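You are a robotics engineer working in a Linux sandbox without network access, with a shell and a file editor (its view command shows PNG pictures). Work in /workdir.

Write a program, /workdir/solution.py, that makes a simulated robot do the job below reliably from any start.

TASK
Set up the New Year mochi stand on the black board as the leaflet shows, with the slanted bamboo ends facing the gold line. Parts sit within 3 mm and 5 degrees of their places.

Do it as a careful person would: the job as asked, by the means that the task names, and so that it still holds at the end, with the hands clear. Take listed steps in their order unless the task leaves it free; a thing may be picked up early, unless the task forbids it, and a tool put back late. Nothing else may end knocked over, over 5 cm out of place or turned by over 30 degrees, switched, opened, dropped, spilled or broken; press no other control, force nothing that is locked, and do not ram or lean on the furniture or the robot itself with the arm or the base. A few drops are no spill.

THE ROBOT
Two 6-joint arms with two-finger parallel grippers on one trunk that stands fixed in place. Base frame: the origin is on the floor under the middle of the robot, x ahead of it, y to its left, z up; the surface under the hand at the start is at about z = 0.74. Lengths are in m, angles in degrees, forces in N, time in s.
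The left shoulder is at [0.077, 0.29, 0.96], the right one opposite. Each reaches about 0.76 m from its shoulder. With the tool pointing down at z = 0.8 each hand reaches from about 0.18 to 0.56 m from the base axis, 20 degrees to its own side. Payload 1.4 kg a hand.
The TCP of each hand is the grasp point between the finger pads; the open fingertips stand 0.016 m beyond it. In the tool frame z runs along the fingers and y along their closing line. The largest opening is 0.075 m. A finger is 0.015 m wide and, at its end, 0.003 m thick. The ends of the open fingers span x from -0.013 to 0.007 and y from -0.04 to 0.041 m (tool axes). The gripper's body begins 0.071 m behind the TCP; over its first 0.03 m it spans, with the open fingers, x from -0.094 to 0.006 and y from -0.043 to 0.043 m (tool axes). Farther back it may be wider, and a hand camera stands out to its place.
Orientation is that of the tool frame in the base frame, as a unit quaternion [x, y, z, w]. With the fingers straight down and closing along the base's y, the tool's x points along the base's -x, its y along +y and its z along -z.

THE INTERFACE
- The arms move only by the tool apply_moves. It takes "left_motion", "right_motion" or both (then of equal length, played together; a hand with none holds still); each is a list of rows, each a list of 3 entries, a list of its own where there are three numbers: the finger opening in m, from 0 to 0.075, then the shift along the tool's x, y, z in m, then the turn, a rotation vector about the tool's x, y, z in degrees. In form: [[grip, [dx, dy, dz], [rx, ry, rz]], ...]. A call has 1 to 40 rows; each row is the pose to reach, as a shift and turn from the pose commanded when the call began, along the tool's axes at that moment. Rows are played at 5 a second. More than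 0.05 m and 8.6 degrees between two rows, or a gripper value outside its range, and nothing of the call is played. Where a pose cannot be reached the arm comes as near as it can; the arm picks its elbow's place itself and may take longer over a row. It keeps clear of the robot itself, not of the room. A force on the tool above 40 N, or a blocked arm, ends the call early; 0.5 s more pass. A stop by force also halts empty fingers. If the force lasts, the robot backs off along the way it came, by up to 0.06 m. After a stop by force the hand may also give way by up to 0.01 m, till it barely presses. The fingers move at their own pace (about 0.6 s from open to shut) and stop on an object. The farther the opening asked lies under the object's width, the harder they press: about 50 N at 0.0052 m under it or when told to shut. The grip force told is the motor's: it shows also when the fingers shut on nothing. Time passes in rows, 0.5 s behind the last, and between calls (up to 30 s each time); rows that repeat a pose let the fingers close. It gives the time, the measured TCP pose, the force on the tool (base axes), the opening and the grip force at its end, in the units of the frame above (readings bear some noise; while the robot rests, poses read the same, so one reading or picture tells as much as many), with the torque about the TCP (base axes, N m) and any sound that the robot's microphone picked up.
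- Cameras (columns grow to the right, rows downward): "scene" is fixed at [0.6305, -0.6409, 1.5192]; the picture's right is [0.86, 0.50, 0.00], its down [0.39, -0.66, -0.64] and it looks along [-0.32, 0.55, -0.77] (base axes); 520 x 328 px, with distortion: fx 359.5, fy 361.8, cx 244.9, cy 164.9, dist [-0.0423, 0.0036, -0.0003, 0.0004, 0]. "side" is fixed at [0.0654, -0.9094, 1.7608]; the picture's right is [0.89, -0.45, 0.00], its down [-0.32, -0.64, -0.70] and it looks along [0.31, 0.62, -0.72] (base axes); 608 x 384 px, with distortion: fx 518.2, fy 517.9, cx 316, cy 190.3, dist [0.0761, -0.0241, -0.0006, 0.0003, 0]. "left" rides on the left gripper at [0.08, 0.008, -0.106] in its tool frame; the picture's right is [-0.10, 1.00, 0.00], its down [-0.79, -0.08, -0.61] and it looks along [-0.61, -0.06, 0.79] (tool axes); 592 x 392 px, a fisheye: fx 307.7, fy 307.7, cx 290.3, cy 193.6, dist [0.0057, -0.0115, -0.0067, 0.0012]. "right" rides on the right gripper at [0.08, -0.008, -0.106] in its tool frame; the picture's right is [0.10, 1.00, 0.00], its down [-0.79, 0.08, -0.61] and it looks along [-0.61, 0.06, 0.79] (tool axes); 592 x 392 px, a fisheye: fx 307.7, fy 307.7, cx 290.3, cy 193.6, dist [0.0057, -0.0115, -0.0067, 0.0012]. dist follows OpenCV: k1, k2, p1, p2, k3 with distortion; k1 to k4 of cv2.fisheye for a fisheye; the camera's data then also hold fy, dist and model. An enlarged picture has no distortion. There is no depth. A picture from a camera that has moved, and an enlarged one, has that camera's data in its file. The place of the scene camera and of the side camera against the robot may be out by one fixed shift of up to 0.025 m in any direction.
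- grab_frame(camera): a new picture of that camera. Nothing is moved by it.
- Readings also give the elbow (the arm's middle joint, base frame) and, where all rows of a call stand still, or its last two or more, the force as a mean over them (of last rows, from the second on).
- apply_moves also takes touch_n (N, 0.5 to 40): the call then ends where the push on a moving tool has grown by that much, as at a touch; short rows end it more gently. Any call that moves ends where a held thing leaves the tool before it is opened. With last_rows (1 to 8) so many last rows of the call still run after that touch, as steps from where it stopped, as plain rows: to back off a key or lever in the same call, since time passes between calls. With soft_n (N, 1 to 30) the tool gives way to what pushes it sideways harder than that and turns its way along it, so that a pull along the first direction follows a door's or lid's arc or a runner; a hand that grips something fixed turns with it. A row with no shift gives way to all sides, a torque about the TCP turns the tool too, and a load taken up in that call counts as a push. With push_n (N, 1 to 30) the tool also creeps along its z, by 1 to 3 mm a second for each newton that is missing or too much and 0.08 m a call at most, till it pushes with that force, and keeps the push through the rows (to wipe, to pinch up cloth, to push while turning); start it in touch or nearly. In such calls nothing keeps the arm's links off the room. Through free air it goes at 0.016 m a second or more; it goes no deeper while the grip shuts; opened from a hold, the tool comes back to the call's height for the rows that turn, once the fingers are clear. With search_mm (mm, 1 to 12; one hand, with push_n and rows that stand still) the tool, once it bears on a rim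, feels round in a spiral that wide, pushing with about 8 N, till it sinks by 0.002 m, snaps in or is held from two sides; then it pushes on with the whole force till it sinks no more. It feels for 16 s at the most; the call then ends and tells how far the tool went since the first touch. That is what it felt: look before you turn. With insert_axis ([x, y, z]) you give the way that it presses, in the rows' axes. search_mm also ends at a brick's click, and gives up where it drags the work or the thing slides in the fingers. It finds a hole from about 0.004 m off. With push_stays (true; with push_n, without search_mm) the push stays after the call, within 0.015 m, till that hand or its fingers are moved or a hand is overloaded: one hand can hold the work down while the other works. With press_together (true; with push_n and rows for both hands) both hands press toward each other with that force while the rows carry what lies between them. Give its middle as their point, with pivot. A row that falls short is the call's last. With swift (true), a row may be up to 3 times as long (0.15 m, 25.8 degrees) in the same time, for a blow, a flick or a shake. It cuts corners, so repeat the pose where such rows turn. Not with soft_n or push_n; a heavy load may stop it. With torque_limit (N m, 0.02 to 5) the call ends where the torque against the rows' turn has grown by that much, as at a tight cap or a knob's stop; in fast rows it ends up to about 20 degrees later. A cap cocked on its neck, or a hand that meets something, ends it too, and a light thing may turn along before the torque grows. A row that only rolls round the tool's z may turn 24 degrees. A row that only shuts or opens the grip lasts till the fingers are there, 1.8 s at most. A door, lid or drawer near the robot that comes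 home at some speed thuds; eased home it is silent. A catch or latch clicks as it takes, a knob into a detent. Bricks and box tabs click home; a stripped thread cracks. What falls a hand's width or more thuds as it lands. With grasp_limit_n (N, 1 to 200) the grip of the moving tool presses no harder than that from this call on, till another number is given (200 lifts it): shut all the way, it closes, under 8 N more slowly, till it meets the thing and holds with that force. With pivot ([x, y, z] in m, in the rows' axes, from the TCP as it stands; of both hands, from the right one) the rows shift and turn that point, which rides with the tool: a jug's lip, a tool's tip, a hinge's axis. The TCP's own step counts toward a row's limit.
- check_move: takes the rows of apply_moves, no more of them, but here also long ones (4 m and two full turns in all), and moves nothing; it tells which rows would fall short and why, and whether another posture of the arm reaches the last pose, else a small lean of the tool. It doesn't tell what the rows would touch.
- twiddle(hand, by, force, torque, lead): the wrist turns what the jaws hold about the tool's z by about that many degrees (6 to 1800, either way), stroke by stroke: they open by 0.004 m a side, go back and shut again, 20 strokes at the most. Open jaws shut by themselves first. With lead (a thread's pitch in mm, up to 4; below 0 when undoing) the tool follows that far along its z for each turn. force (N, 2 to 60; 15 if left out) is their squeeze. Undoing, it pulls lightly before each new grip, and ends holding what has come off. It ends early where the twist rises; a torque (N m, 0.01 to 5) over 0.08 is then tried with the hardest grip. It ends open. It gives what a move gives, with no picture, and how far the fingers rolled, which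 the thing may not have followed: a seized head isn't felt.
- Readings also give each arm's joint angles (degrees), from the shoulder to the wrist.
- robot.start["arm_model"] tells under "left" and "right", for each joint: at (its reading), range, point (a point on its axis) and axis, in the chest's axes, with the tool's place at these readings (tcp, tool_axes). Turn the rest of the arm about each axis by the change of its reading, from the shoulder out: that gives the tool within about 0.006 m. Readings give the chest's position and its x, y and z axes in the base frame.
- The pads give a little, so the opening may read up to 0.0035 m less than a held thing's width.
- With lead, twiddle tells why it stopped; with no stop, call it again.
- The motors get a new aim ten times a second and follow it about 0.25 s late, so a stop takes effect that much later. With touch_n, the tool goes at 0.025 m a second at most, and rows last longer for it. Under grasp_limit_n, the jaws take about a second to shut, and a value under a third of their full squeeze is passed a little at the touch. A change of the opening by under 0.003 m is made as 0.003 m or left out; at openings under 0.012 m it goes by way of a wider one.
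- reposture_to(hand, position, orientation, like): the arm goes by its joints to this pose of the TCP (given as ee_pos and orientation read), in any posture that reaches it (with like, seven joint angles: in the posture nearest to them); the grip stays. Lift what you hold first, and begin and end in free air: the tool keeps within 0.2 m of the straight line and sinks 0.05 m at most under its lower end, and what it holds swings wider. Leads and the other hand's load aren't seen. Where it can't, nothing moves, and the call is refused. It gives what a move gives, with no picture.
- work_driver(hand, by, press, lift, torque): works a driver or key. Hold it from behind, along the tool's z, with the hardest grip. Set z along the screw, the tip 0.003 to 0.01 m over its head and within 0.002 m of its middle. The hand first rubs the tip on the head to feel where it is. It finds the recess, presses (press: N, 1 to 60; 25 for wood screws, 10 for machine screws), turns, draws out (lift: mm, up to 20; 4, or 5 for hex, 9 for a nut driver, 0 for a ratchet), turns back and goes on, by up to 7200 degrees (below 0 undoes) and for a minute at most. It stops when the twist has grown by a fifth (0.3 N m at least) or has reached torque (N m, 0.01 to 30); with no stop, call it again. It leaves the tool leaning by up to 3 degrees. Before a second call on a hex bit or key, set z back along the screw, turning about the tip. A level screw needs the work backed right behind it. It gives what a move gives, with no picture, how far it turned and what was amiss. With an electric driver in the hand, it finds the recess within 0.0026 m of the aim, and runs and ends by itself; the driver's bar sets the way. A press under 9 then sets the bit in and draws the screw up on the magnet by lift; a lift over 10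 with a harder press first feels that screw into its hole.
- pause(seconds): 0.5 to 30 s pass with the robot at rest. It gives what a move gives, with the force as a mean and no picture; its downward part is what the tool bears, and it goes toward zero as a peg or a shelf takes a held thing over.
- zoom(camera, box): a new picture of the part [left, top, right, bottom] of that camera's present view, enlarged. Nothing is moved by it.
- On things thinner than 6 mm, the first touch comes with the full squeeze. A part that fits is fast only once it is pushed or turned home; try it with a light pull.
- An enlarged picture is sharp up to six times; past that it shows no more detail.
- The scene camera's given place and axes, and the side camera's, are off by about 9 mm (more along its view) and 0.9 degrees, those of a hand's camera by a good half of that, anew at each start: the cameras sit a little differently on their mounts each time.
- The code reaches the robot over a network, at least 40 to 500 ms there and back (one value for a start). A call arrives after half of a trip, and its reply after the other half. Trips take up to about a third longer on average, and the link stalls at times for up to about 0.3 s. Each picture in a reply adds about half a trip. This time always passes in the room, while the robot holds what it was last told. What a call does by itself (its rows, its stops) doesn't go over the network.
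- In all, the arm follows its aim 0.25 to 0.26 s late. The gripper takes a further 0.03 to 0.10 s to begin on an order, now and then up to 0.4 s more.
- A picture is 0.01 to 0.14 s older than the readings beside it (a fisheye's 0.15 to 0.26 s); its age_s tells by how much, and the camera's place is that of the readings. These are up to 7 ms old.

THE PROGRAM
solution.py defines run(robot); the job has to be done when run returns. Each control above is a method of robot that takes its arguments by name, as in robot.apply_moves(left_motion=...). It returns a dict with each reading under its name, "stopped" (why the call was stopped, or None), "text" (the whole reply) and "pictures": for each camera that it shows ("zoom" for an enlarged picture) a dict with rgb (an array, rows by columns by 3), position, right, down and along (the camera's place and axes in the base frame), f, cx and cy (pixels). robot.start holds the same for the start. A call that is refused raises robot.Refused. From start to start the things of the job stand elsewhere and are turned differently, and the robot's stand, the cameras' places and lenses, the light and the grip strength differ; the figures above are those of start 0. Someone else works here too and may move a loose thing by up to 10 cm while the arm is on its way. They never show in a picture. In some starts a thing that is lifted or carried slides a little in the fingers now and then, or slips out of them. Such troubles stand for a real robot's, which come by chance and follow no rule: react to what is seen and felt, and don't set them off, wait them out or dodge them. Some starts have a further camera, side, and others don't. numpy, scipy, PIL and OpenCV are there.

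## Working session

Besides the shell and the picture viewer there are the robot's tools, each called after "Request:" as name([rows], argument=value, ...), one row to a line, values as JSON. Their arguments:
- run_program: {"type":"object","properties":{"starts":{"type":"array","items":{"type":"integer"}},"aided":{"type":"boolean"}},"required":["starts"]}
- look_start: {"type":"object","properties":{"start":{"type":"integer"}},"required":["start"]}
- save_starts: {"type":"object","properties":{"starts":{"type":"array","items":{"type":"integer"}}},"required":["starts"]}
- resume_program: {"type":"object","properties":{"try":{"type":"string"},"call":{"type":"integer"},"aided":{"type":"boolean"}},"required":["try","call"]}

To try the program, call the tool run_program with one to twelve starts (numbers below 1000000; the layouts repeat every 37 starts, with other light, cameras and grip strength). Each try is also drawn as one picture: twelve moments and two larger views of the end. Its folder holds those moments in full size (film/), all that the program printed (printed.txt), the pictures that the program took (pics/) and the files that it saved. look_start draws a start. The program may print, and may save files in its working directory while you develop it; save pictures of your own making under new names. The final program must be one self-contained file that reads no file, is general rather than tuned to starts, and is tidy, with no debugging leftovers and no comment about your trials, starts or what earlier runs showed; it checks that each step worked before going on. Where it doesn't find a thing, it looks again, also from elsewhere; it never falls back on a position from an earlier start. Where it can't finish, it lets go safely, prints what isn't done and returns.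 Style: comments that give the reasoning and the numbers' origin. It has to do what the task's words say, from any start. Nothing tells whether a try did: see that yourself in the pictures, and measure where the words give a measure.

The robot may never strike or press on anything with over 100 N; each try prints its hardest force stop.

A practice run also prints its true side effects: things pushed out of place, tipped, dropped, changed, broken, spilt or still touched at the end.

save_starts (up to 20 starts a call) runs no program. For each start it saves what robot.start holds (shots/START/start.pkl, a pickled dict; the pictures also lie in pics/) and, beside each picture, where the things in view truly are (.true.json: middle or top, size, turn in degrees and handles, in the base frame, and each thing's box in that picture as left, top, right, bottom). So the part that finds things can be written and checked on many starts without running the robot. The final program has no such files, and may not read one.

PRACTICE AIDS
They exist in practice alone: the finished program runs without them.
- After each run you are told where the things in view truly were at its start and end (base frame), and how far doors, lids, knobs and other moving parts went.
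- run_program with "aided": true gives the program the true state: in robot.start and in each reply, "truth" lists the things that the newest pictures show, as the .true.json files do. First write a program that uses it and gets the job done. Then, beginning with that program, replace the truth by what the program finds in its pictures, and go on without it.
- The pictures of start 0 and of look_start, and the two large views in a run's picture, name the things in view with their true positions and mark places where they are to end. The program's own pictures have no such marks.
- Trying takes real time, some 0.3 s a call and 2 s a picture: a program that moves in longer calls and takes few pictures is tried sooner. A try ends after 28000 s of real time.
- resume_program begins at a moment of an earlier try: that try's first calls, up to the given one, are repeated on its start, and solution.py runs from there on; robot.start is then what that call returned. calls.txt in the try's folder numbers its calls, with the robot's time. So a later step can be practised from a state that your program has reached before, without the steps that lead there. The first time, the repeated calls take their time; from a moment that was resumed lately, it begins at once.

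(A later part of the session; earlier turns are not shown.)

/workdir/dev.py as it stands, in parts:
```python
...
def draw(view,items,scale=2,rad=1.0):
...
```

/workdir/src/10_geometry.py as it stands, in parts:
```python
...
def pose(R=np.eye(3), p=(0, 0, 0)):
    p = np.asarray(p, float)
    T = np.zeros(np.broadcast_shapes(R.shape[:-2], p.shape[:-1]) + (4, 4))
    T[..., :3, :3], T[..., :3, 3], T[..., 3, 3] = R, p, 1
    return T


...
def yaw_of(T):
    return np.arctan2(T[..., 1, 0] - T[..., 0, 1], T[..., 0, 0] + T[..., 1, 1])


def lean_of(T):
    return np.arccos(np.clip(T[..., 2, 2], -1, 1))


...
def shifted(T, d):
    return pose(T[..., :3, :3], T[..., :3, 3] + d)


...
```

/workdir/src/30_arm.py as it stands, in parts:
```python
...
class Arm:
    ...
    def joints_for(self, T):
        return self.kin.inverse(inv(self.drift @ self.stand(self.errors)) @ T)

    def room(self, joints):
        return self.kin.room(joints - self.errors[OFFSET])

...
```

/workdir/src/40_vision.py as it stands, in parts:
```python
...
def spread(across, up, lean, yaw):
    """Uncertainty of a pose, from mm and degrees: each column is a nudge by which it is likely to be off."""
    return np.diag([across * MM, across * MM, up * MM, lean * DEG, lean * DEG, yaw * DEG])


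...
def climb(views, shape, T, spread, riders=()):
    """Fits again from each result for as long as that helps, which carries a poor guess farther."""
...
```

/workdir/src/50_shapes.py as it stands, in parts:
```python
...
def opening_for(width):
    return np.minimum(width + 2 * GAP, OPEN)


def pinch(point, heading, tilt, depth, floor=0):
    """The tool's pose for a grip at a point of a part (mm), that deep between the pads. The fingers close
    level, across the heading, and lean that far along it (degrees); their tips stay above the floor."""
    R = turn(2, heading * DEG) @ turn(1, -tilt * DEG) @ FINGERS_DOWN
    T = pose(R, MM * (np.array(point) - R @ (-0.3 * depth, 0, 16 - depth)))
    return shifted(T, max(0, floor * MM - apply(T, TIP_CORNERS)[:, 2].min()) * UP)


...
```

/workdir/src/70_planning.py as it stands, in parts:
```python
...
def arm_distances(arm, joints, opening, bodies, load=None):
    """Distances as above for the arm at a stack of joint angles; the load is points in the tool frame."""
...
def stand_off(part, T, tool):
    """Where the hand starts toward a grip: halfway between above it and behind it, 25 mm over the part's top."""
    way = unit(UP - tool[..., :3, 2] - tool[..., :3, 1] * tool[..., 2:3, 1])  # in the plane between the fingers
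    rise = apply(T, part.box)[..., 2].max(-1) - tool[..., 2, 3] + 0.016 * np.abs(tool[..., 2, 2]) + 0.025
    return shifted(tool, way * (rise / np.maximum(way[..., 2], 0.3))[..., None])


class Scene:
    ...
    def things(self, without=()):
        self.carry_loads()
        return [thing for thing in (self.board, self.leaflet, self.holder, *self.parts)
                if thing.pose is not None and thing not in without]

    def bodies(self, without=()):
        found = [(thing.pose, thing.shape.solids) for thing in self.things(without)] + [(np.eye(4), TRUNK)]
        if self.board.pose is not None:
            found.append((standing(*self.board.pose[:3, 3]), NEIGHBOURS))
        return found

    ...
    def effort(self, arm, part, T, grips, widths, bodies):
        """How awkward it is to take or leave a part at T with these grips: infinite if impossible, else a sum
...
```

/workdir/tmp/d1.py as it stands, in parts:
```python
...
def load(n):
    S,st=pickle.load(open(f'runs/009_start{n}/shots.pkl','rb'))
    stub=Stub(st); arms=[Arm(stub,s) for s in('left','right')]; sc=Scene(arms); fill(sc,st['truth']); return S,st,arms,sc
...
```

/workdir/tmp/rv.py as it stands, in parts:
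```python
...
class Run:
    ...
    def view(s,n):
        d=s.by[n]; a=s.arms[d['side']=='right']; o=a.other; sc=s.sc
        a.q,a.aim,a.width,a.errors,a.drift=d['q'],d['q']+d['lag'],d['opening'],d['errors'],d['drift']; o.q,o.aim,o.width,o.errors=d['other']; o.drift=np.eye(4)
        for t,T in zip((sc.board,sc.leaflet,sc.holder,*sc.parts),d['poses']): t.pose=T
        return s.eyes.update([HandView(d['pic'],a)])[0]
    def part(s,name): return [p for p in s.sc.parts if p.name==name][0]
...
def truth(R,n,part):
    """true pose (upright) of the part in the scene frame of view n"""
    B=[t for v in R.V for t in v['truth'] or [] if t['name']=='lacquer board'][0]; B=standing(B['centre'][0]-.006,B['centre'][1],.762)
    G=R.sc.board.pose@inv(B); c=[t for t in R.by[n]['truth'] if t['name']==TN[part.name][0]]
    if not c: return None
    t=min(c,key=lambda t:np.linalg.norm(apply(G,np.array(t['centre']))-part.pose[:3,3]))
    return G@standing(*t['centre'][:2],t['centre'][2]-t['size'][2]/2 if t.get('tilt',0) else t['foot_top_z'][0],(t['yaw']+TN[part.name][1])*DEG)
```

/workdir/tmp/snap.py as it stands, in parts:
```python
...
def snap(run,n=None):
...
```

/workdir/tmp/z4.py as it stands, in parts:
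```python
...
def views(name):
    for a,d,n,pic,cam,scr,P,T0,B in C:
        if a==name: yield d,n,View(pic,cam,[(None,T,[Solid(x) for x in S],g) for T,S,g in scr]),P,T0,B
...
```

```bash
cd /workdir && export PYTHONPATH=$PYTHONPATH:/workdir/tmp; cat > tmp/i1.py <<'E'
from rv import *
R=Run('038_start166')
ims=[]
for n in (170,192):
    v=R.view(n); p=R.part('small mochi')
    T=truth(R,n,p)
    raw=v.rgb[...,::-1].copy()
    t=R.eyes
    a=draw(v,[(p.shape,T),(R.part('large mochi').shape,R.part('large mochi').pose)],1,1)
    f=climb([v],p.shape,p.pose,spread(2,1.5,1.5,3)); f=fit([v],p.shape,f.pose,spread(2,1.5,1.5,3)/2)
    b=draw(v,[(p.shape,f.pose)],1,1)
    print(n,f.quality,f.count,(f.pose-T)[:3,3]*1e3,[t for t in R.by[n]['truth'] if 'mochi' in t['name'] and 'round' in t['name']])
    ims.append(np.hstack([raw,a,b]))
cv2.imwrite('tmp/a.png',cv2.resize(np.vstack(ims),None,fx=.8,fy=.8,interpolation=cv2.INTER_AREA))
E
python3 tmp/i1.py | cut -c1-700
```

```text
170 0.997431969642639 66 [ 5.322 -3.948 -3.569] [{'name': 'large round mochi', 'centre': [0.501, 0.006, 0.825], 'size': [0.058, 0.055, 0.023], 'yaw': 164.0, 'tilt': 0, 'foot_top_z': [0.814, 0.837]}, {'name': 'small round mochi', 'centre': [0.501, 0.003, 0.846], 'size': [0.044, 0.042, 0.019], 'yaw': -170.0, 'tilt': 0, 'foot_top_z': [0.837, 0.856]}]
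192 0.9857142857142858 70 [ 4.674 -2.466 -2.721] [{'name': 'large round mochi', 'centre': [0.503, 0.006, 0.825], 'size': [0.058, 0.055, 0.023], 'yaw': 164.0, 'tilt': 0, 'foot_top_z': [0.814, 0.837]}, {'name': 'small round mochi', 'centre': [0.498, 0.009, 0.846], 'size': [0.044, 0.042, 0.019], 'yaw': -153.0, 'tilt': 0, 'foot_top_z': [0.837, 0.856]}]
```

View /workdir/tmp/a.png

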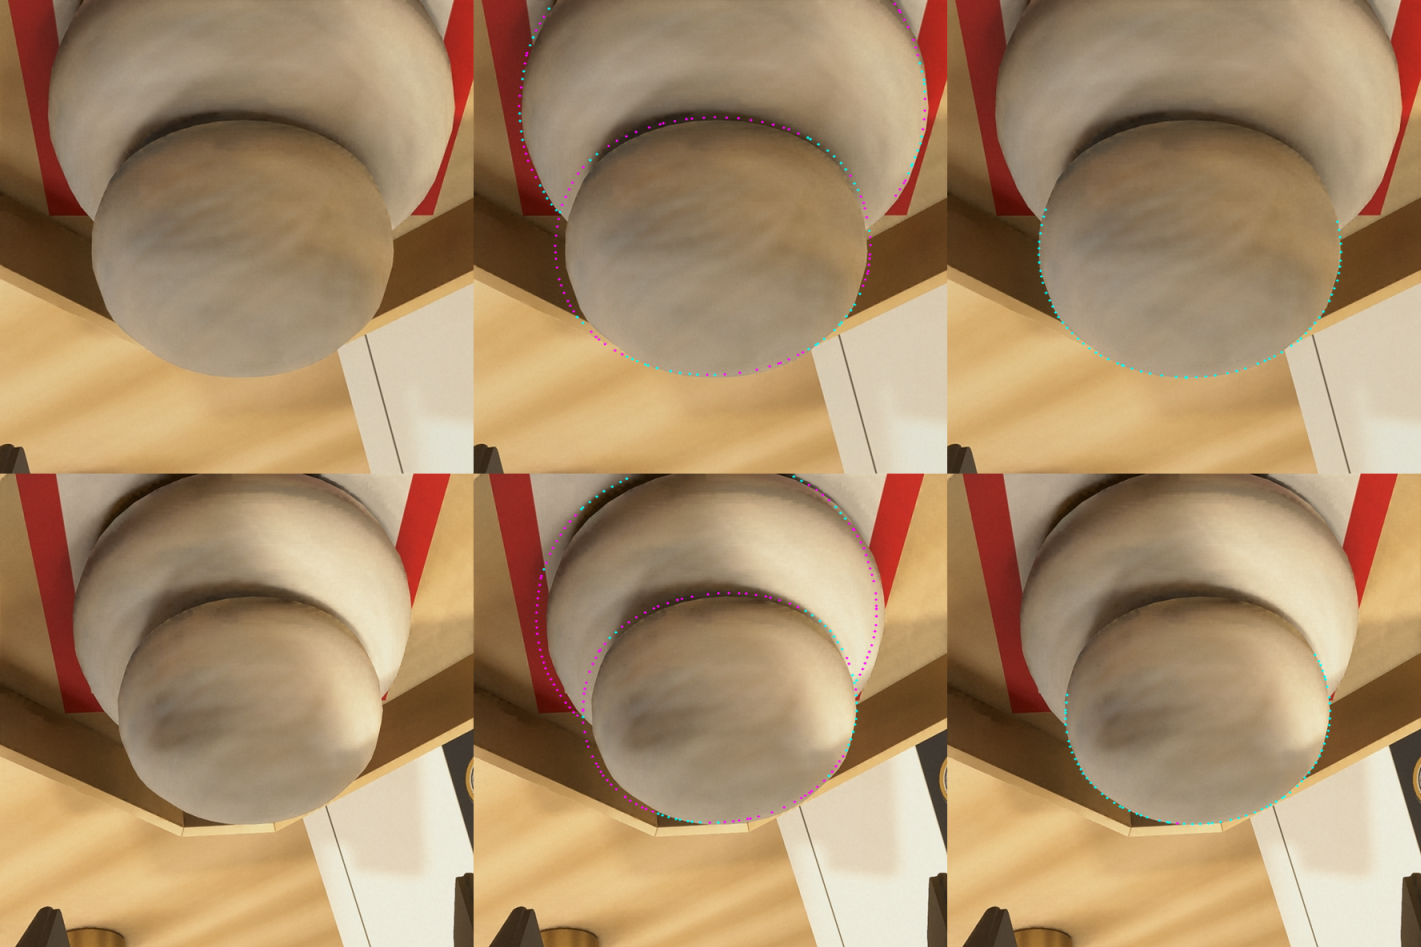

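```bash
cd /workdir && export PYTHONPATH=$PYTHONPATH:/workdir/tmp; cut -c1-200 runs/038_start166/log.txt | grep -v "nudge\|  grip\|approach" | sed -n '/press @504/,$p' | grep -v "board True" | cut -c1-160 | head -40; cat > tmp/i2.py <<'E'
import pickle,glob,json
V,st=pickle.load(open('runs/038_start166/views.pkl','rb'))
last=None
for v in V:
    p=[(tuple(t['centre']),t['yaw']) for t in v['truth'] or [] if t['name']=='bamboo posy' and t['centre'][1]<0]
    if p and p!=last: print(v['n'],p); last=p
print([ (t['centre']) for t in st['truth'] if t['name']=='bamboo posy'])
for s in range(20):
    seen={}
    for f in glob.glob(f'shots/{s}/pics/*.true.json'):
        d=json.load(open(f)); d=d if isinstance(d,list) else d.get('things',d)
        for t in d:
            c=t.get('centre') or t.get('middle')
            if t['name'] in('bamboo posy','lacquer board','paper fan','offering dish'): seen[(t['name'][:4],round(c[0],2),round(c[1],2))]=1
    print(s,sorted(seen))
E
python3 tmp/i2.py
```

```text
  press @504 t751 [-0.0 0.7 0.5 | 0.5 -0.1 0.1]
  measure posy @506 t751 q0.78 n290 [-0.0 -0.1 -0.1 | 0.2 0.3 0.1] est-truth -0.5 0.5 z0.9 yaw 0.1 lean 0.7/2
  SEATED [0.3 0.1 0.2 | 0.7 0.2 0.1]
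  measure posy @511 t758 q0.87 n504 [1.2 0.2 0.3 | -0.1 -0.3 0.1] est-truth 0.9 0.3 z1.0 yaw 0.1 lean 0.3/0
  MISPLACED posy 0.33
TROUBLE @511 t758 no grip takes the posy toward its place
TROUBLE @511 t758 no grip takes the posy toward its place
TROUBLE @512 t760 no grip takes the posy toward its place
TROUBLE @512 t760 no grip takes the posy toward its place
TROUBLE @512 t760 no grip takes the posy toward its place
TROUBLE @512 t760 no grip takes the posy toward its place
  find posy 8 q0.77 n522 (0.518 0.115 2) est-truth -7.3 10.8 z7.7 yaw 1.1 lean 4.6/0
PLAN posy @529 t788 left cost 2.1 34/67  > 29/57 goal [-150.0, 2.0, -22.0] 
  measure posy @533 t829 q0.50 n495 NONE
TROUBLE @533 t829 the posy isn't where it was
  find posy 1 q0.54 n393 (0.507 0.116 144) est-truth -13.2 9.5 z7.7 yaw 143.0 lean 2.1/0
  find posy 1 q0.75 n471 (0.519 0.105 -1) est-truth -6.4 -3.8 z6.2 yaw -1.8 lean 4.3/0
PLAN posy @538 t852 left cost 3.1 52/53  > 50/45 goal [-151.0, -38.0, -22.0] 
  measure posy @542 t878 q0.94 n191 [3.1 2.8 -5.2 | -2.3 3.4 1.8] est-truth -0.2 0.9 z1.0 yaw 0.1 lean 0.3/0
  measure posy @545 t885 q0.00 n0 NONE
PLAN posy @546 t889 left cost 2.6 40/45  > 40/55 goal [-150.0, 2.0, -22.0] 
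  measure posy @549 t894 q0.00 n0 NONE
TROUBLE @549 t894 the posy isn't where it was
  find posy 1 none
  find posy 1 q0.67 n462 (0.508 0.097 1) est-truth -11.2 -6.9 z7.1 yaw 0.1 lean 4.5/0
TROUBLE @555 t918 no grip takes the posy toward its place
TROUBLE @555 t918 no grip takes the posy toward its place
END @556 t935 cpu 150
5 [((0.686, -0.258, 0.791), -18.0)]
[[0.399, 0.39, 0.791], [0.686, -0.258, 0.791]]
0 [('bamb', 0.32, 0.3), ('bamb', 0.35, -0.43), ('lacq', 0.46, -0.1), ('offe', 0.38, 0.13), ('pape', 0.55, -0.34)]
1 [('bamb', 0.38, -0.09), ('bamb', 0.41, 0.39), ('lacq', 0.51, 0.06), ('offe', 0.54, 0.33), ('pape', 0.58, -0.21)]
2 [('bamb', 0.47, -0.45), ('bamb', 0.5, 0.36), ('lacq', 0.51, -0.04), ('offe', 0.54, 0.24), ('pape', 0.53, -0.33)]
3 [('bamb', 0.32, -0.11), ('bamb', 0.39, 0.22), ('lacq', 0.46, 0.01), ('offe', 0.56, 0.3), ('pape', 0.49, -0.3)]
4 [('bamb', 0.36, -0.46), ('bamb', 0.44, 0.2), ('lacq', 0.46, -0.1), ('offe', 0.56, 0.18), ('pape', 0.49, -0.36)]
5 [('bamb', 0.48, 0.14), ('bamb', 0.6, -0.3), ('lacq', 0.56, -0.1), ('offe', 0.6, 0.23), ('pape', 0.7, -0.37)]
6 [('bamb', 0.35, 0.17), ('bamb', 0.39, -0.04), ('lacq', 0.51, 0.06), ('offe', 0.5, 0.28), ('pape', 0.58, -0.21)]
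7 [('bamb', 0.32, 0.0), ('bamb', 0.34, -0.07), ('lacq', 0.46, -0.04), ('offe', 0.34, 0.34), ('pape', 0.55, -0.24)]
8 [('bamb', 0.33, -0.29), ('bamb', 0.57, 0.29), ('lacq', 0.46, -0.1), ('offe', 0.41, 0.25), ('pape', 0.49, -0.34)]
9 [('bamb', 0.31, -0.43), ('bamb', 0.32, 0.13), ('lacq', 0.46, -0.04), ('offe', 0.51, 0.29), ('pape', 0.53, -0.24)]
10 [('bamb', 0.32, -0.21), ('bamb', 0.36, 0.27), ('lacq', 0.46, -0.04), ('offe', 0.51, 0.37), ('pape', 0.59, -0.32)]
11 [('bamb', 0.37, 0.02), ('bamb', 0.55, -0.37), ('lacq', 0.51, 0.01), ('offe', 0.45, 0.24), ('pape', 0.64, -0.27)]
12 [('bamb', 0.43, 0.39), ('bamb', 0.46, -0.29), ('lacq', 0.51, 0.06), ('offe', 0.55, 0.36), ('pape', 0.58, -0.2)]
13 [('bamb', 0.3, 0.15), ('bamb', 0.52, -0.29), ('lacq', 0.46, -0.04), ('offe', 0.45, 0.2), ('pape', 0.6, -0.32)]
14 [('bamb', 0.32, 0.04), ('bamb', 0.46, -0.28), ('lacq', 0.46, -0.04), ('offe', 0.38, 0.2), ('pape', 0.55, -0.33)]
15 [('bamb', 0.5, 0.09), ('bamb', 0.53, -0.43), ('lacq', 0.56, -0.1), ('offe', 0.6, 0.24), ('pape', 0.61, -0.34)]
16 [('bamb', 0.39, 0.18), ('bamb', 0.53, -0.3), ('lacq', 0.46, -0.04), ('offe', 0.51, 0.19), ('pape', 0.45, -0.24)]
17 [('bamb', 0.35, 0.14), ('bamb', 0.37, -0.12), ('lacq', 0.51, 0.01), ('offe', 0.49, 0.24), ('pape', 0.53, -0.24)]
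18 [('bamb', 0.4, 0.39), ('bamb', 0.69, -0.26), ('lacq', 0.51, 0.01), ('offe', 0.53, 0.33), ('pape', 0.5, -0.2)]
19 [('bamb', 0.36, 0.34), ('bamb', 0.41, -0.07), ('lacq', 0.46, 0.1), ('offe', 0.61, 0.38), ('pape', 0.51, -0.2)]
```

```bash
cd /workdir && export PYTHONPATH=$PYTHONPATH:/workdir/tmp; cat tmp/snap.py; sed -n '/^class Part/,$p' src/50_shapes.py; cat src/20_kinematics.py
```

```text
from p1 import *
def snap(run,n=None):
    S=pickle.load(open(f'/workdir/runs/{run}/snaps.pkl','rb')); S=S[-1] if n is None else [s for s in S if s['n']==n][0]
    st=pickle.load(open(f'/workdir/runs/{run}/views.pkl','rb'))[1]
    job=Job(Stub(st)); sc=job.scene
    for a,d in zip(job.arms,S['arms']):
        a.__dict__.update(d); a.load=None if d['load'] is None else sc.parts[d['load']]
    for t,d in zip((sc.board,sc.leaflet,sc.holder,*sc.parts),S['things']): t.__dict__.update(d)
    return job
class Part(Thing):
    """A part of the stand. Places: its foot on the board (mm). Turns: how many headings look the same.
    Sink: how deep it goes into or over what carries it (mm). Squeeze: the grip's limit (N).
    Leans: how it can lie after a fall (degrees); the spare grips are for that."""

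    def __init__(self, name, shape, patch, places, turns, sink, squeeze, grips, leans=(), spare=()):
        super().__init__(name, shape, patch)
        self.turns, self.sink, self.squeeze, self.free_shape = turns, sink * MM, squeeze, shape
        self.places = np.array([standing(*MM * np.array(place), k * 2 * np.pi / turns)
                                for place in places for k in range(turns)])
        tools, widths = map(np.array, zip(*grips, *spare))
        hands = apply(tools, HAND_POINTS + HAND_SIDES * opening_for(MM * widths)[:, None, None] / 2)
        clear = distances(hands, HAND_ROOM, [(np.eye(4), shape.solids)])[:, 1] > 0
        clear &= PALM[0].distance(apply(inv(tools), shape.corners)).min(1) > 8 * MM
        self.grips, self.widths = tools[clear], MM * widths[clear]
        # What speaks against each grip, for each arm; it grows when a move with that grip fails.
        self.doubts = np.array([[0.0] * len(grips) + [2.0] * len(spare)] * 2)[:, clear]
        self.middle = self.box.mean(0) * UP
        self.leans, self.soft = leans, "mochi" in name
        self.done, self.lost = False, False
        self.tries, self.miss = 0, np.inf  # how often it was put in its place, and its last misplacement there

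    def allowance(self):
        """The misplacement that is put up with, as a share of the 3 mm and 5 degrees allowed. A third is left
        for the error of measuring; after five tries that margin is given up, after eight the trying."""
        return 0.67 if self.tries < 6 else 1 if self.tries < 9 else 3

    def doubt(self, arm, grip):
        apart = offset(self.grips, grip) / ([15 * MM] * 3 + [25 * DEG] * 3)
        self.doubts[int(arm.side == "right")] += np.exp(-np.sum(apart ** 2, 1))

    def alike(self, T, other):
        """Of the poses that look like T, the one whose heading is nearest to another pose's."""
        turned = yaw_of(inv(T) @ other)
        return T @ standing(0, 0, 0, turned - (0 if self.turns > 4 else wrap(turned, 2 * np.pi / self.turns)))

    def resting(self, R):
        """The poses in which the part, turned by a stack of rotations, rests on the level 0, its patch over the origin."""
        lowest = (R[..., 2, :] @ self.shape.corners.T).min(-1)
        return pose(R, -R[..., 2] * (1, 1, 0) * self.patch.height * MM - lowest[..., None] * UP)

    def rests(self, lean):
        """The ways to rest with this lean, 30 degrees apart: rolled so that it lies lowest, and in any heading."""
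        rolls = self.resting(turn(1, lean * DEG) @ turn(2, np.arange(0, 360 // self.turns, 30) * DEG))
        rolls = rolls[rolls[:, 2, 3] < rolls[:, 2, 3].min() + 1.5 * MM]
        return (pose(turn(2, np.arange(0, 360 if lean else 1, 30) * DEG))[:, None] @ rolls).reshape(-1, 4, 4)

    def tumbled(self, T):
        """All the ways to rest with the middle where it is at T."""
        rests = np.vstack([self.rests(lean) for lean in (0, *self.leans)])
        return shifted(rests, ((T - rests) @ pose(p=self.middle))[:, :3, 3])


def parts_in_order():
    """The parts in the leaflet's order. Soft food keeps a dent from 7 N on, and the grip passes a low limit a little."""
    return [Part("pedestal", pedestal_shape(), Patch(IS_DARK, 30, (900, 7000)), [(0, 0, 0)], 4, 10, 25,
                 round_grips(56, 28, 14, 10, range(0, 360, 90), range(-20, 31, 10)),  # leaning farther, the camera loses its rim
                 [90], round_grips(56, 24, 10, 0, range(0, 360, 90), (40, 50, 60, 88, 110, -70)) + pedestal_wall_grips()),
            Part("dish", dish_shape(), Patch(IS_WHITE, 13, (700, 4000)), [(0, 0, 40.5)], 4, 8, 50, dish_grips()),
            Part("large mochi", mochi_shape(29, 23), Patch(IS_WHITE, 12, (900, 3500)), [(0, 0, 52.5)], 20, 0, 2.5,
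                 round_grips(57, 10, 7, 3.5, range(0, 360, 18))),
            Part("small mochi", mochi_shape(22, 19), Patch(IS_WHITE, 10, (500, 2200)), [(0, 0, 75.8)], 20, 0, 2.5,
                 round_grips(43, 8, 6, 3, range(0, 360, 18))),
            Part("orange", orange_shape(), Patch(IS_ORANGE, 11, (200, 1500)), [(0, 0, 93.6)], 1, 0, 3,
                 round_grips(30, 13, 7, 4, range(18, 378, 36)),
                 [60, 90, 113], round_grips(30, 13, 7, 4, range(0, 360, 30), (65, 88, 125, -70, -100))),
            Part("fan", fan_shape(), Patch(IS_RED, 122, (700, 5500)), [(66, 0, -16.2)], 1, 17, 50,
                 fan_grips(), [90], flat_fan_grips()),
            *(Part("posy", posy_shape(), Patch(IS_GREEN, 52, (300, 2500)), [(0, 98, -6.3), (0, -98, -6.3)], 1, 7, 25,
                   round_grips(36, 19, 8, 10, range(0, 360, 15), range(10, 61, 10)),
                   [90], round_grips(36, 19, 8, 10, range(0, 360, 20), (88, 110, -70))) for _ in range(2))]

# ---------------------------------------------------------------- the arm's kinematics and its errors

# Link lengths, worked out from robot.start["arm_model"].
SHOULDER_OUT, UPPER_ARM, FOREARM, WRIST_DROP = 0.020, 0.264, np.array([0.245, 0, 0.060]), 0.074
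WRIST_TO_TCP = np.array([0.044, 0, 0.1663])
JOINTS = [0, 1, 3, 4, 5, 6]  # the third of the seven readings is a dummy
FINGERS_DOWN = np.diag([-1.0, 1.0, -1.0])


class Kinematics:
    """Closed-form kinematics of one arm; every method takes stacks of joint vectors or poses."""

    def __init__(self, start, side):
        model = start["arm_model"][side]
        self.sign = 1 if side == "right" else -1
        self.base = np.array([*model["point"][0][:2], model["point"][1][2] + start["chest position"][2]])
        self.low, self.high = np.array(model["range"])[JOINTS].T * DEG

    def links(self, q):
        """The tool's pose, a point on each joint's axis, and the axes."""
        q1, q2, q3, q4, q5, q6 = np.moveaxis(q, -1, 0)
        plane = turn(2, self.sign * q1)
        pitched = plane @ turn(1, q2 + q3 + q4 - np.pi)
        shoulder = self.base + SHOULDER_OUT * plane[..., 0]
        elbow = shoulder + UPPER_ARM * (plane @ turn(1, q2))[..., 2]
        wrist = elbow + plane @ turn(1, q2 + q3 - np.pi / 2) @ FOREARM
        hand = wrist - WRIST_DROP * pitched[..., 2]
        R = pitched @ turn(0, self.sign * (np.pi / 2 - q5)) @ turn(2, -self.sign * q6) @ FINGERS_DOWN
        points = np.stack([shoulder * 0 + self.base, shoulder, elbow, wrist, hand, hand], -2)
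        axes = np.stack([self.sign * plane[..., 2], plane[..., 1], plane[..., 1], plane[..., 1],
                         -self.sign * pitched[..., 0], self.sign * R[..., 2]], -2)
        return pose(R, hand + R @ WRIST_TO_TCP), points, axes

    def forward(self, q):
        return self.links(q)[0]

    def jacobian(self, q, point):
        _, points, axes = self.links(q)
        return np.vstack([np.cross(axes, point - points).T, axes.T])

    def inverse(self, T):
        """Joint angles, elbow up; beyond reach the arm comes out straight, outside its range."""
        R = T[..., :3, :3]
        hand = T[..., :3, 3] - R @ WRIST_TO_TCP - self.base
        swing = np.arctan2(hand[..., 1], hand[..., 0])
        L = turn(2, -swing) @ R @ FINGERS_DOWN
        pitch = np.arctan2(L[..., 0, 2], L[..., 2, 2])
        side = -np.arcsin(np.clip(L[..., 1, 2], -1, 1))
        roll = np.arctan2(L[..., 1, 0], L[..., 1, 1])
        out = np.hypot(hand[..., 0], hand[..., 1]) - SHOULDER_OUT + WRIST_DROP * np.sin(pitch)
        high = hand[..., 2] + WRIST_DROP * np.cos(pitch)
        fore = np.linalg.norm(FOREARM)
        bend = np.arccos(np.clip((out ** 2 + high ** 2 - UPPER_ARM ** 2 - fore ** 2) / (2 * UPPER_ARM * fore), -1, 1))
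        q2 = np.arctan2(out, high) - np.arctan2(fore * np.sin(bend), UPPER_ARM + fore * np.cos(bend))
        q3 = bend + np.arctan2(FOREARM[2], FOREARM[0])
        q3 = np.where(bend > 0, q3, -1.0)
        return np.stack([self.sign * swing, q2, q3, pitch + np.pi - q2 - q3,
                         np.pi / 2 - self.sign * side, -self.sign * roll], -1)

    def room(self, q):
        """Least angle left to a joint's end, or to the straight elbow (14 degrees), where the arm is singular."""
        return np.minimum(np.minimum(q - self.low, self.high - q).min(-1), q[..., 2] - 20 * DEG)

    def weight_torque(self, q):
        """Torque of gravity at each joint, from rough link masses in kg; only its trend matters."""
        T, points, axes = self.links(q)
        middles = [(points[..., i, :] + points[..., i + 1, :]) / 2 for i in (1, 2, 3)]
        masses = zip((1.5, 1.0, 0.45, 0.4, 0.8), middles + [points[..., 5, :], T[..., :3, :] @ [-0.038, 0, -0.1, 1]])
        torque = np.zeros(np.shape(q))
        for n, (mass, centre) in enumerate(masses, 2):
            arms = centre[..., None, :] - points[..., :n, :]
            torque[..., :n] += (np.cross(arms, -9.81 * mass * UP) * axes[..., :n, :]).sum(-1)
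        return torque
```

```bash
cd /workdir && export PYTHONPATH=$PYTHONPATH:/workdir/tmp; sed -n '/^def round_grips/,/^def /p' src/50_shapes.py; sed -n '/^def posy_shape/,/^def /p' src/50_shapes.py; cat > tmp/i3.py <<'E'
from snap import *
np.set_printoptions(precision=2,suppress=True,linewidth=200)
job=snap('038_start166',511); sc=job.scene; p=sc.due(); a=job.arms[1]
print(p.name,p.pose[:3,3],yaw_of(p.pose)/DEG, sc.board.pose[:3,3], a.errors[OFFSET]/DEG, a.errors[STAND], a.drift[:3,3])
print(a.kin.low/DEG,a.kin.high/DEG)
for t in sc.things(): print(t.name,t.pose[:3,3],round(yaw_of(t.pose)/DEG))
tools=p.pose@p.grips
st=np.stack([shifted(tools,3*MM*UP),stand_off(p,p.pose,tools),shifted(tools,(p.sink+HOVER)*UP)])
J=a.joints_for(st); room=a.room(J)/DEG
c0=sc.effort(a,p,p.pose,p.grips,p.widths,None); c1=sc.effort(a,p,p.pose,p.grips,p.widths,sc.bodies([p]))
for g in np.argsort(-room.min(0))[:14]:
    print(g,round(lean_of(-tools[g])/DEG),room[:,g],(J[0,g]-a.errors[OFFSET])/DEG,c0[g].round(2),c1[g].round(2))
E
python3 tmp/i3.py
```

```text
def round_grips(width, height, depth, floor, headings, tilts=range(-20, 51, 10)):
    return [(pinch((0, 0, height), heading, tilt, depth, floor), width) for heading in headings for tilt in tilts]


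def pedestal_wall_grips():
def posy_shape():
    pot = lathe([(18, 0), (18, 29.4), (17.3, 30.1)], sides=32)
    stalks, marks = [], [figure(circle(16.9, 30.3), GREEN)]
    for z, way in itertools.product((13.5, 22.5), (1, -1)):  # the two cords round the pot
        marks.append(figure(circle(18.3, z + way), DARK))
        marks[-1][:, 6:9] = way * UP
    for middle in (6.9, 0, 92.3), (-4.16, 6.62, 74.3), (-4.16, -6.62, 62.3):
        def cut(r, middle=np.array(middle)):
            return ellipse(middle, [r, 0, 1.486 * r], [0, r, 0], 24)
        stalks.append(Solid(MM * np.vstack([cut(6.1), cut(6.1) * [1, 1, 0] + [0, 0, 30.1]])))
        marks += [figure(cut(r) + [0, 0, 0.2], LIGHT, 1.5, hollow=r < 5) for r in (6, 3.76)]
    return Shape([pot] + stalks, marks, [(stalk, GREEN) for stalk in stalks] + [(pot, ANY)])


FAN_HUB = np.array([0, 0, 108.3])
LEAF_HEIGHT = 135 * MM  # of the leaf's middle over the fan's foot


def fan_shape():
posy [ 0.71 -0.25  0.74] 69.55673229978608 [0.52 0.01 0.76] [ 0.45  0.83 -0.81 -5.36  0.77 -0.57] [-0.   -0.    0.   -0.   -0.01  0.  ] [0. 0. 0.]
[-148.  -88.    2.  -88.    2. -118.] [173. 118. 175.  88. 178. 118.]
board [0.52 0.01 0.76] 1
leaflet [0.75 0.   0.74] -11
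fan holder [ 0.53 -0.19  0.74] -24
pedestal [0.52 0.01 0.76] 91
dish [0.52 0.01 0.8 ] 1
large mochi [0.52 0.01 0.81] -53
small mochi [0.52 0.01 0.84] 1
orange [0.52 0.01 0.86] 0
fan [0.59 0.01 0.75] 2
posy [0.52 0.11 0.76] 1
posy [ 0.71 -0.25  0.74] 70
72 60 [53.56 76.59 57.18] [  2.24  64.44  76.56 -14.88  83.37  -2.71] 0.22 inf
68 60 [53.27 77.11 56.4 ] [  5.95  64.73  75.78 -13.99  99.52   6.76] 0.22 inf
76 60 [51.68 62.78 52.35] [ -1.3   66.32  71.77  -9.61  67.51 -12.64] 0.23 inf
64 60 [49.26 59.79 49.83] [  9.36  67.28  69.26  -6.74 115.13  17.09] 0.24 inf
71 50 [42.55 60.81 42.35] [ 2.52 67.11 62.55  6.46 84.24 -3.49] 0.18 inf
67 50 [41.69 59.78 41.47] [ 5.44 67.47 61.69  7.37 97.91  8.11] 0.19 inf
80 60 [39.95 47.08 40.45] [ -4.26  71.11  59.95   3.26  52.84 -24.56] 0.28 inf
75 50 [37.11 54.52 36.81] [ -0.27  69.47  57.11  11.98  70.86 -15.5 ] 0.22 inf
60 60 [34.54 44.95 35.01] [ 12.11  73.34  54.54   9.05 129.27  29.95] 0.33 inf
63 50 [34.14 51.17 33.78] [  8.14  70.74  54.14  14.96 111.05  20.45] 0.25 inf
124 88 [34.08 30.25 35.41] [ 14.47  80.92  72.01 -53.92 134.7    2.93] 0.57 inf
133 88 [28.79 22.86 30.34] [ -4.88  78.36  79.2  -59.21  55.41  -0.74] 0.59 inf
79 50 [22.07 38.64 21.37] [ -2.65  76.2   42.07  25.97  58.61 -29.11] 0.52 inf
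136 88 [28.9  18.57 28.9 ] [ -9.43  85.82  59.71 -45.73  30.9   -2.71] 0.69 inf
```

```bash
cd /workdir && export PYTHONPATH=$PYTHONPATH:/workdir/tmp; cat >> tmp/i3.py <<'E'
for g in np.argsort(-room.min(0))[:14]:
    ways=np.stack([J[0,g],(J[0,g]+J[1,g])/2,J[1,g]])
    names=['table']+[t.name for t in sc.things([p])]+['trunk','neigh']
    gaps=arm_distances(a,ways,opening_for(p.widths[g]),sc.bodies([p])).min(0)*1e3
    print(g,round(lean_of(-tools[g])/DEG),{n:round(x,1) for n,x in zip(names,gaps) if x<15})
print(sc.leaflet.box.min(0),sc.leaflet.box.max(0))
E
python3 tmp/i3.py | tail -15; sed -n '/^def distances/,/^$/p' src/*.py; grep -n -B1 -A16 "^FINGERS = \|^HAND_POINTS" src/50_shapes.py | head -70; sed -n '/^def leaflet_shape/,/^def /p' src/50_shapes.py
```

```text
72 60 {'table': np.float64(-18.0), 'leaflet': np.float64(-4.7)}
68 60 {'table': np.float64(-18.0), 'leaflet': np.float64(-10.5), 'fan holder': np.float64(-26.0)}
76 60 {'table': np.float64(-17.9), 'leaflet': np.float64(4.0)}
64 60 {'table': np.float64(-18.1), 'leaflet': np.float64(-20.9), 'fan holder': np.float64(-26.4)}
71 50 {'table': np.float64(8.5), 'leaflet': np.float64(-11.7)}
67 50 {'table': np.float64(8.5), 'leaflet': np.float64(-12.4), 'fan holder': np.float64(-3.9)}
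80 60 {'table': np.float64(-17.8)}
75 50 {'table': np.float64(8.6), 'leaflet': np.float64(-7.5)}
60 60 {'table': np.float64(-18.1), 'board': np.float64(-8.3), 'leaflet': np.float64(-35.6), 'fan holder': np.float64(-14.0)}
63 50 {'table': np.float64(8.4), 'leaflet': np.float64(-19.9), 'fan holder': np.float64(-11.1)}
124 88 {'table': np.float64(-86.7), 'board': np.float64(-9.2), 'leaflet': np.float64(-29.2), 'fan holder': np.float64(-17.4)}
133 88 {'table': np.float64(-86.5)}
79 50 {'table': np.float64(8.6), 'leaflet': np.float64(-0.0)}
136 88 {'table': np.float64(-86.4)}
[-0.1  -0.21  0.  ] [0.1  0.21 0.27]
def distances(points, needs, bodies):
    """For stacks of points that each need some room: the least distance to the table and to each body."""
    x, y, z = (np.ascontiguousarray(c).ravel() for c in np.moveaxis(points, -1, 0))
    needs, count = np.broadcast_to(needs, points.shape[:-1]).ravel(), points.shape[-2]
    found = np.full((len(x) // count, len(bodies) + 1), FAR)
    found[:, 0] = np.minimum((z - TABLE_Z - needs).reshape(-1, count).min(1), FAR)
    for column, (T, solids) in enumerate(bodies, 1):
        corners = apply(T, np.vstack([solid.points for solid in solids]))
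        low, high = corners.min(0) - FAR - needs.max(), corners.max(0) + FAR + needs.max()
        near = np.nonzero((y > low[1]) & (y < high[1]) & (z < high[2]) & (x > low[0]) & (x < high[0]))[0]
        local = apply(inv(T), np.c_[x[near], y[near], z[near]])
        for solid in solids:
            close = np.all(np.maximum(solid.low - local, local - solid.high) < (FAR + needs[near])[:, None], 1)
            np.minimum.at(found[:, column], near[close] // count, solid.distance(local[close]) - needs[near[close]])
    return found.reshape(points.shape[:-2] + (-1,))

123-FINGER_SECTIONS = (16, -6.4, 2.7), (-11.3, -25, 7.5), (-38, -46, 18.7), (-57, -94, 26), (-72, -94, 26)  # z, back, thickness
124:FINGERS = [[Solid(MM * np.array([(x, side * y, z) for z, back, thick in sections for x in (7, back) for y in (0, thick)]))
125-            for sections in (FINGER_SECTIONS[:2], FINGER_SECTIONS[1:3], FINGER_SECTIONS[2:])] for side in (1, -1)]
126-TIP_CORNERS = MM * np.array([(7, 0, 16), (-6.4, 0, 16)])
127-PALM = [cuboid((-94, 13), (-44, 44), (-100, -70)), lathe([(32, -200), (32, -100)], (-44, 0), 8)]
128-CAMERA = [cuboid((-10, 102), (-24, 24), (-150, -103))]
129-
130-
131-def fingers_shape():
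132-    """The outline of the open fingers, as their own camera sees it."""
133-    path = np.array([(-41.3, 37.5, -35), (-6.4, 37.5, 15.9), (7, 37.5, 15.5), (7, 40.2, 15.5), (7, 45, -11.3), (7, 54.9, -35)])
134-    outward = np.array([(-1, 0, 1), (0, 0, 1), (0, 0, 1), (0, 3, 1), (0, 3, 1)])
135-    marks = [stroke(path[i] * mirror, path[i + 1] * mirror, outward[i] * mirror, DARK, step)
136-             for mirror in ((1, 1, 1), (1, -1, 1)) for i, step in enumerate((2, 0.8, 0.4, 1.5, 1.5))]
137-    return Shape(PALM, marks)
138-
139-
140-def hand_points():
--
150-
151:HAND_POINTS, HAND_SIDES, HAND_ROOM = hand_points()
152-
153-
154-# ---------------------------------------------------------------- the parts and how to hold them
155-
156-GAP = 7 * MM  # between each open finger and the part
157-
158-
159-def opening_for(width):
160-    return np.minimum(width + 2 * GAP, OPEN)
161-
162-
163-def pinch(point, heading, tilt, depth, floor=0):
164-    """The tool's pose for a grip at a point of a part (mm), that deep between the pads. The fingers close
165-    level, across the heading, and lean that far along it (degrees); their tips stay above the floor."""
166-    R = turn(2, heading * DEG) @ turn(1, -tilt * DEG) @ FINGERS_DOWN
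167-    T = pose(R, MM * (np.array(point) - R @ (-0.3 * depth, 0, 16 - depth)))
def leaflet_shape():
    tent = Solid(MM * np.array([(x, y, z) for y in (-210, 210) for x, z in ((-96.5, 0), (96.5, 0), (0, 265))]))
    face = [(-95.8, -210, 2), (-95.8, 210, 2), (0, 210, 265), (0, -210, 265)]
    return Shape([tent], [figure(np.array(face) - [0.5, 0, 0], PALE, 6)])


# The hand, in the tool frame. The fingers are given shut; the first lies on the side of +y.
FINGER_SECTIONS = (16, -6.4, 2.7), (-11.3, -25, 7.5), (-38, -46, 18.7), (-57, -94, 26), (-72, -94, 26)  # z, back, thickness
FINGERS = [[Solid(MM * np.array([(x, side * y, z) for z, back, thick in sections for x in (7, back) for y in (0, thick)]))
            for sections in (FINGER_SECTIONS[:2], FINGER_SECTIONS[1:3], FINGER_SECTIONS[2:])] for side in (1, -1)]
TIP_CORNERS = MM * np.array([(7, 0, 16), (-6.4, 0, 16)])
PALM = [cuboid((-94, 13), (-44, 44), (-100, -70)), lathe([(32, -200), (32, -100)], (-44, 0), 8)]
CAMERA = [cuboid((-10, 102), (-24, 24), (-150, -103))]


def fingers_shape():
```

```bash
cd /workdir && export PYTHONPATH=$PYTHONPATH:/workdir/tmp; sed -n 140,170p src/50_shapes.py; cat > tmp/i4.py <<'E'
from snap import *
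np.set_printoptions(precision=2,suppress=True,linewidth=200)
job=snap('038_start166',511); sc=job.scene; p=sc.due(); a=job.arms[1]
for h in (19,24):
  print('height',h)
  for tilt in (30,40,45,50,55,60):
    heads=np.arange(-60,61,7.5)
    G=np.array([pinch((0,0,h),hd-yaw_of(p.pose)/DEG,tilt,8,10) for hd in heads])
    tools=p.pose@G
    J=a.joints_for(np.stack([shifted(tools,3*MM*UP),stand_off(p,p.pose,tools),shifted(tools,(p.sink+HOVER)*UP)]))
    room=a.room(J).min(0)/DEG
    gaps=arm_distances(a,np.stack([J[0],(J[0]+J[1])/2,J[1]]),opening_for(.036),sc.bodies([p])).min(0).min(-1)*1e3
    print(tilt,' '.join('%4.0f/%-3.0f'%(g,r) if r>0 else '   -    ' for g,r in zip(gaps,room)))
print('  ',' '.join('%6.1f  '%h for h in heads))
E
python3 tmp/i4.py
```

```text
def hand_points():
    """Points on the hand for clearance: the place with shut fingers, the side to which it moves as they open, and
    the room it needs, which grows away from the fingertips, as the error of the hand's direction does."""
    groups = [(solid.surface(step), side) for finger, side in zip(FINGERS, (1, -1))
              for solid, step in zip(finger, (6 * MM, 12 * MM, 24 * MM))]
    groups += [(solid.surface(16 * MM), 0) for solid in PALM + CAMERA]
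    points = np.vstack([group for group, _ in groups])
    sides = np.concatenate([np.full(len(group), side) for group, side in groups])
    return points, np.outer(sides, (0, 1, 0)), 0.06 * np.linalg.norm(points - (0, 0, 0.012), axis=1)


HAND_POINTS, HAND_SIDES, HAND_ROOM = hand_points()


# ---------------------------------------------------------------- the parts and how to hold them

GAP = 7 * MM  # between each open finger and the part


def opening_for(width):
    return np.minimum(width + 2 * GAP, OPEN)


def pinch(point, heading, tilt, depth, floor=0):
    """The tool's pose for a grip at a point of a part (mm), that deep between the pads. The fingers close
    level, across the heading, and lean that far along it (degrees); their tips stay above the floor."""
    R = turn(2, heading * DEG) @ turn(1, -tilt * DEG) @ FINGERS_DOWN
    T = pose(R, MM * (np.array(point) - R @ (-0.3 * depth, 0, 16 - depth)))
    return shifted(T, max(0, floor * MM - apply(T, TIP_CORNERS)[:, 2].min()) * UP)


height 19
30    -        -        -        -        -        -        -        -        -        -        -        -        -        -        -        -        -    
40    -        -        -        -        -        -        -      -14/10   -16/14   -18/14   -19/11   -19/2      -        -        -        -        -    
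45    -        -        -        -      -27/1    -21/18   -15/25   -13/30   -14/31   -15/32   -15/30   -14/26   -12/19    -9/5      -        -        -    
50    -        -        -      -34/5    -29/23   -22/32   -16/38   -12/41   -13/42   -12/43   -11/41    -8/38    -5/33    -1/25     3/9      -        -    
55    -        -        -      -36/22   -30/34   -23/41   -18/46   -18/49   -11/51    -9/51    -6/49    -5/46    -5/42    -5/35    -5/24     -        -    
60    -        -      -43/14   -37/31   -31/41   -26/48   -26/52   -26/53   -18/54   -18/54   -18/53   -18/52   -18/48   -18/42   -18/33   -18/17     -    
height 24
30    -        -        -        -        -        -        -        -        -        -        -        -        -        -        -        -        -    
40    -        -        -        -        -        -        -      -14/10   -16/14   -18/14   -19/11   -19/1      -        -        -        -        -    
45    -        -        -        -      -27/0    -21/18   -15/25   -13/29   -14/31   -15/31   -15/30   -14/26   -12/19    -9/5      -        -        -    
50    -        -        -      -34/4    -29/23   -22/32   -16/37   -12/41   -13/42   -12/43   -11/41    -8/38    -5/33    -1/24     3/8      -        -    
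55    -        -        -      -36/22   -30/34   -23/41   -16/46   -16/49   -11/51    -9/51    -6/49    -3/47    -3/42    -3/35    -3/24     -        -    
60    -        -      -43/14   -37/31   -31/41   -28/48   -28/52   -28/53   -16/54   -16/54   -16/53   -16/52   -16/49   -16/42   -16/33   -16/17     -    
    -60.0    -52.5    -45.0    -37.5    -30.0    -22.5    -15.0     -7.5      0.0      7.5     15.0     22.5     30.0     37.5     45.0     52.5     60.0  
```

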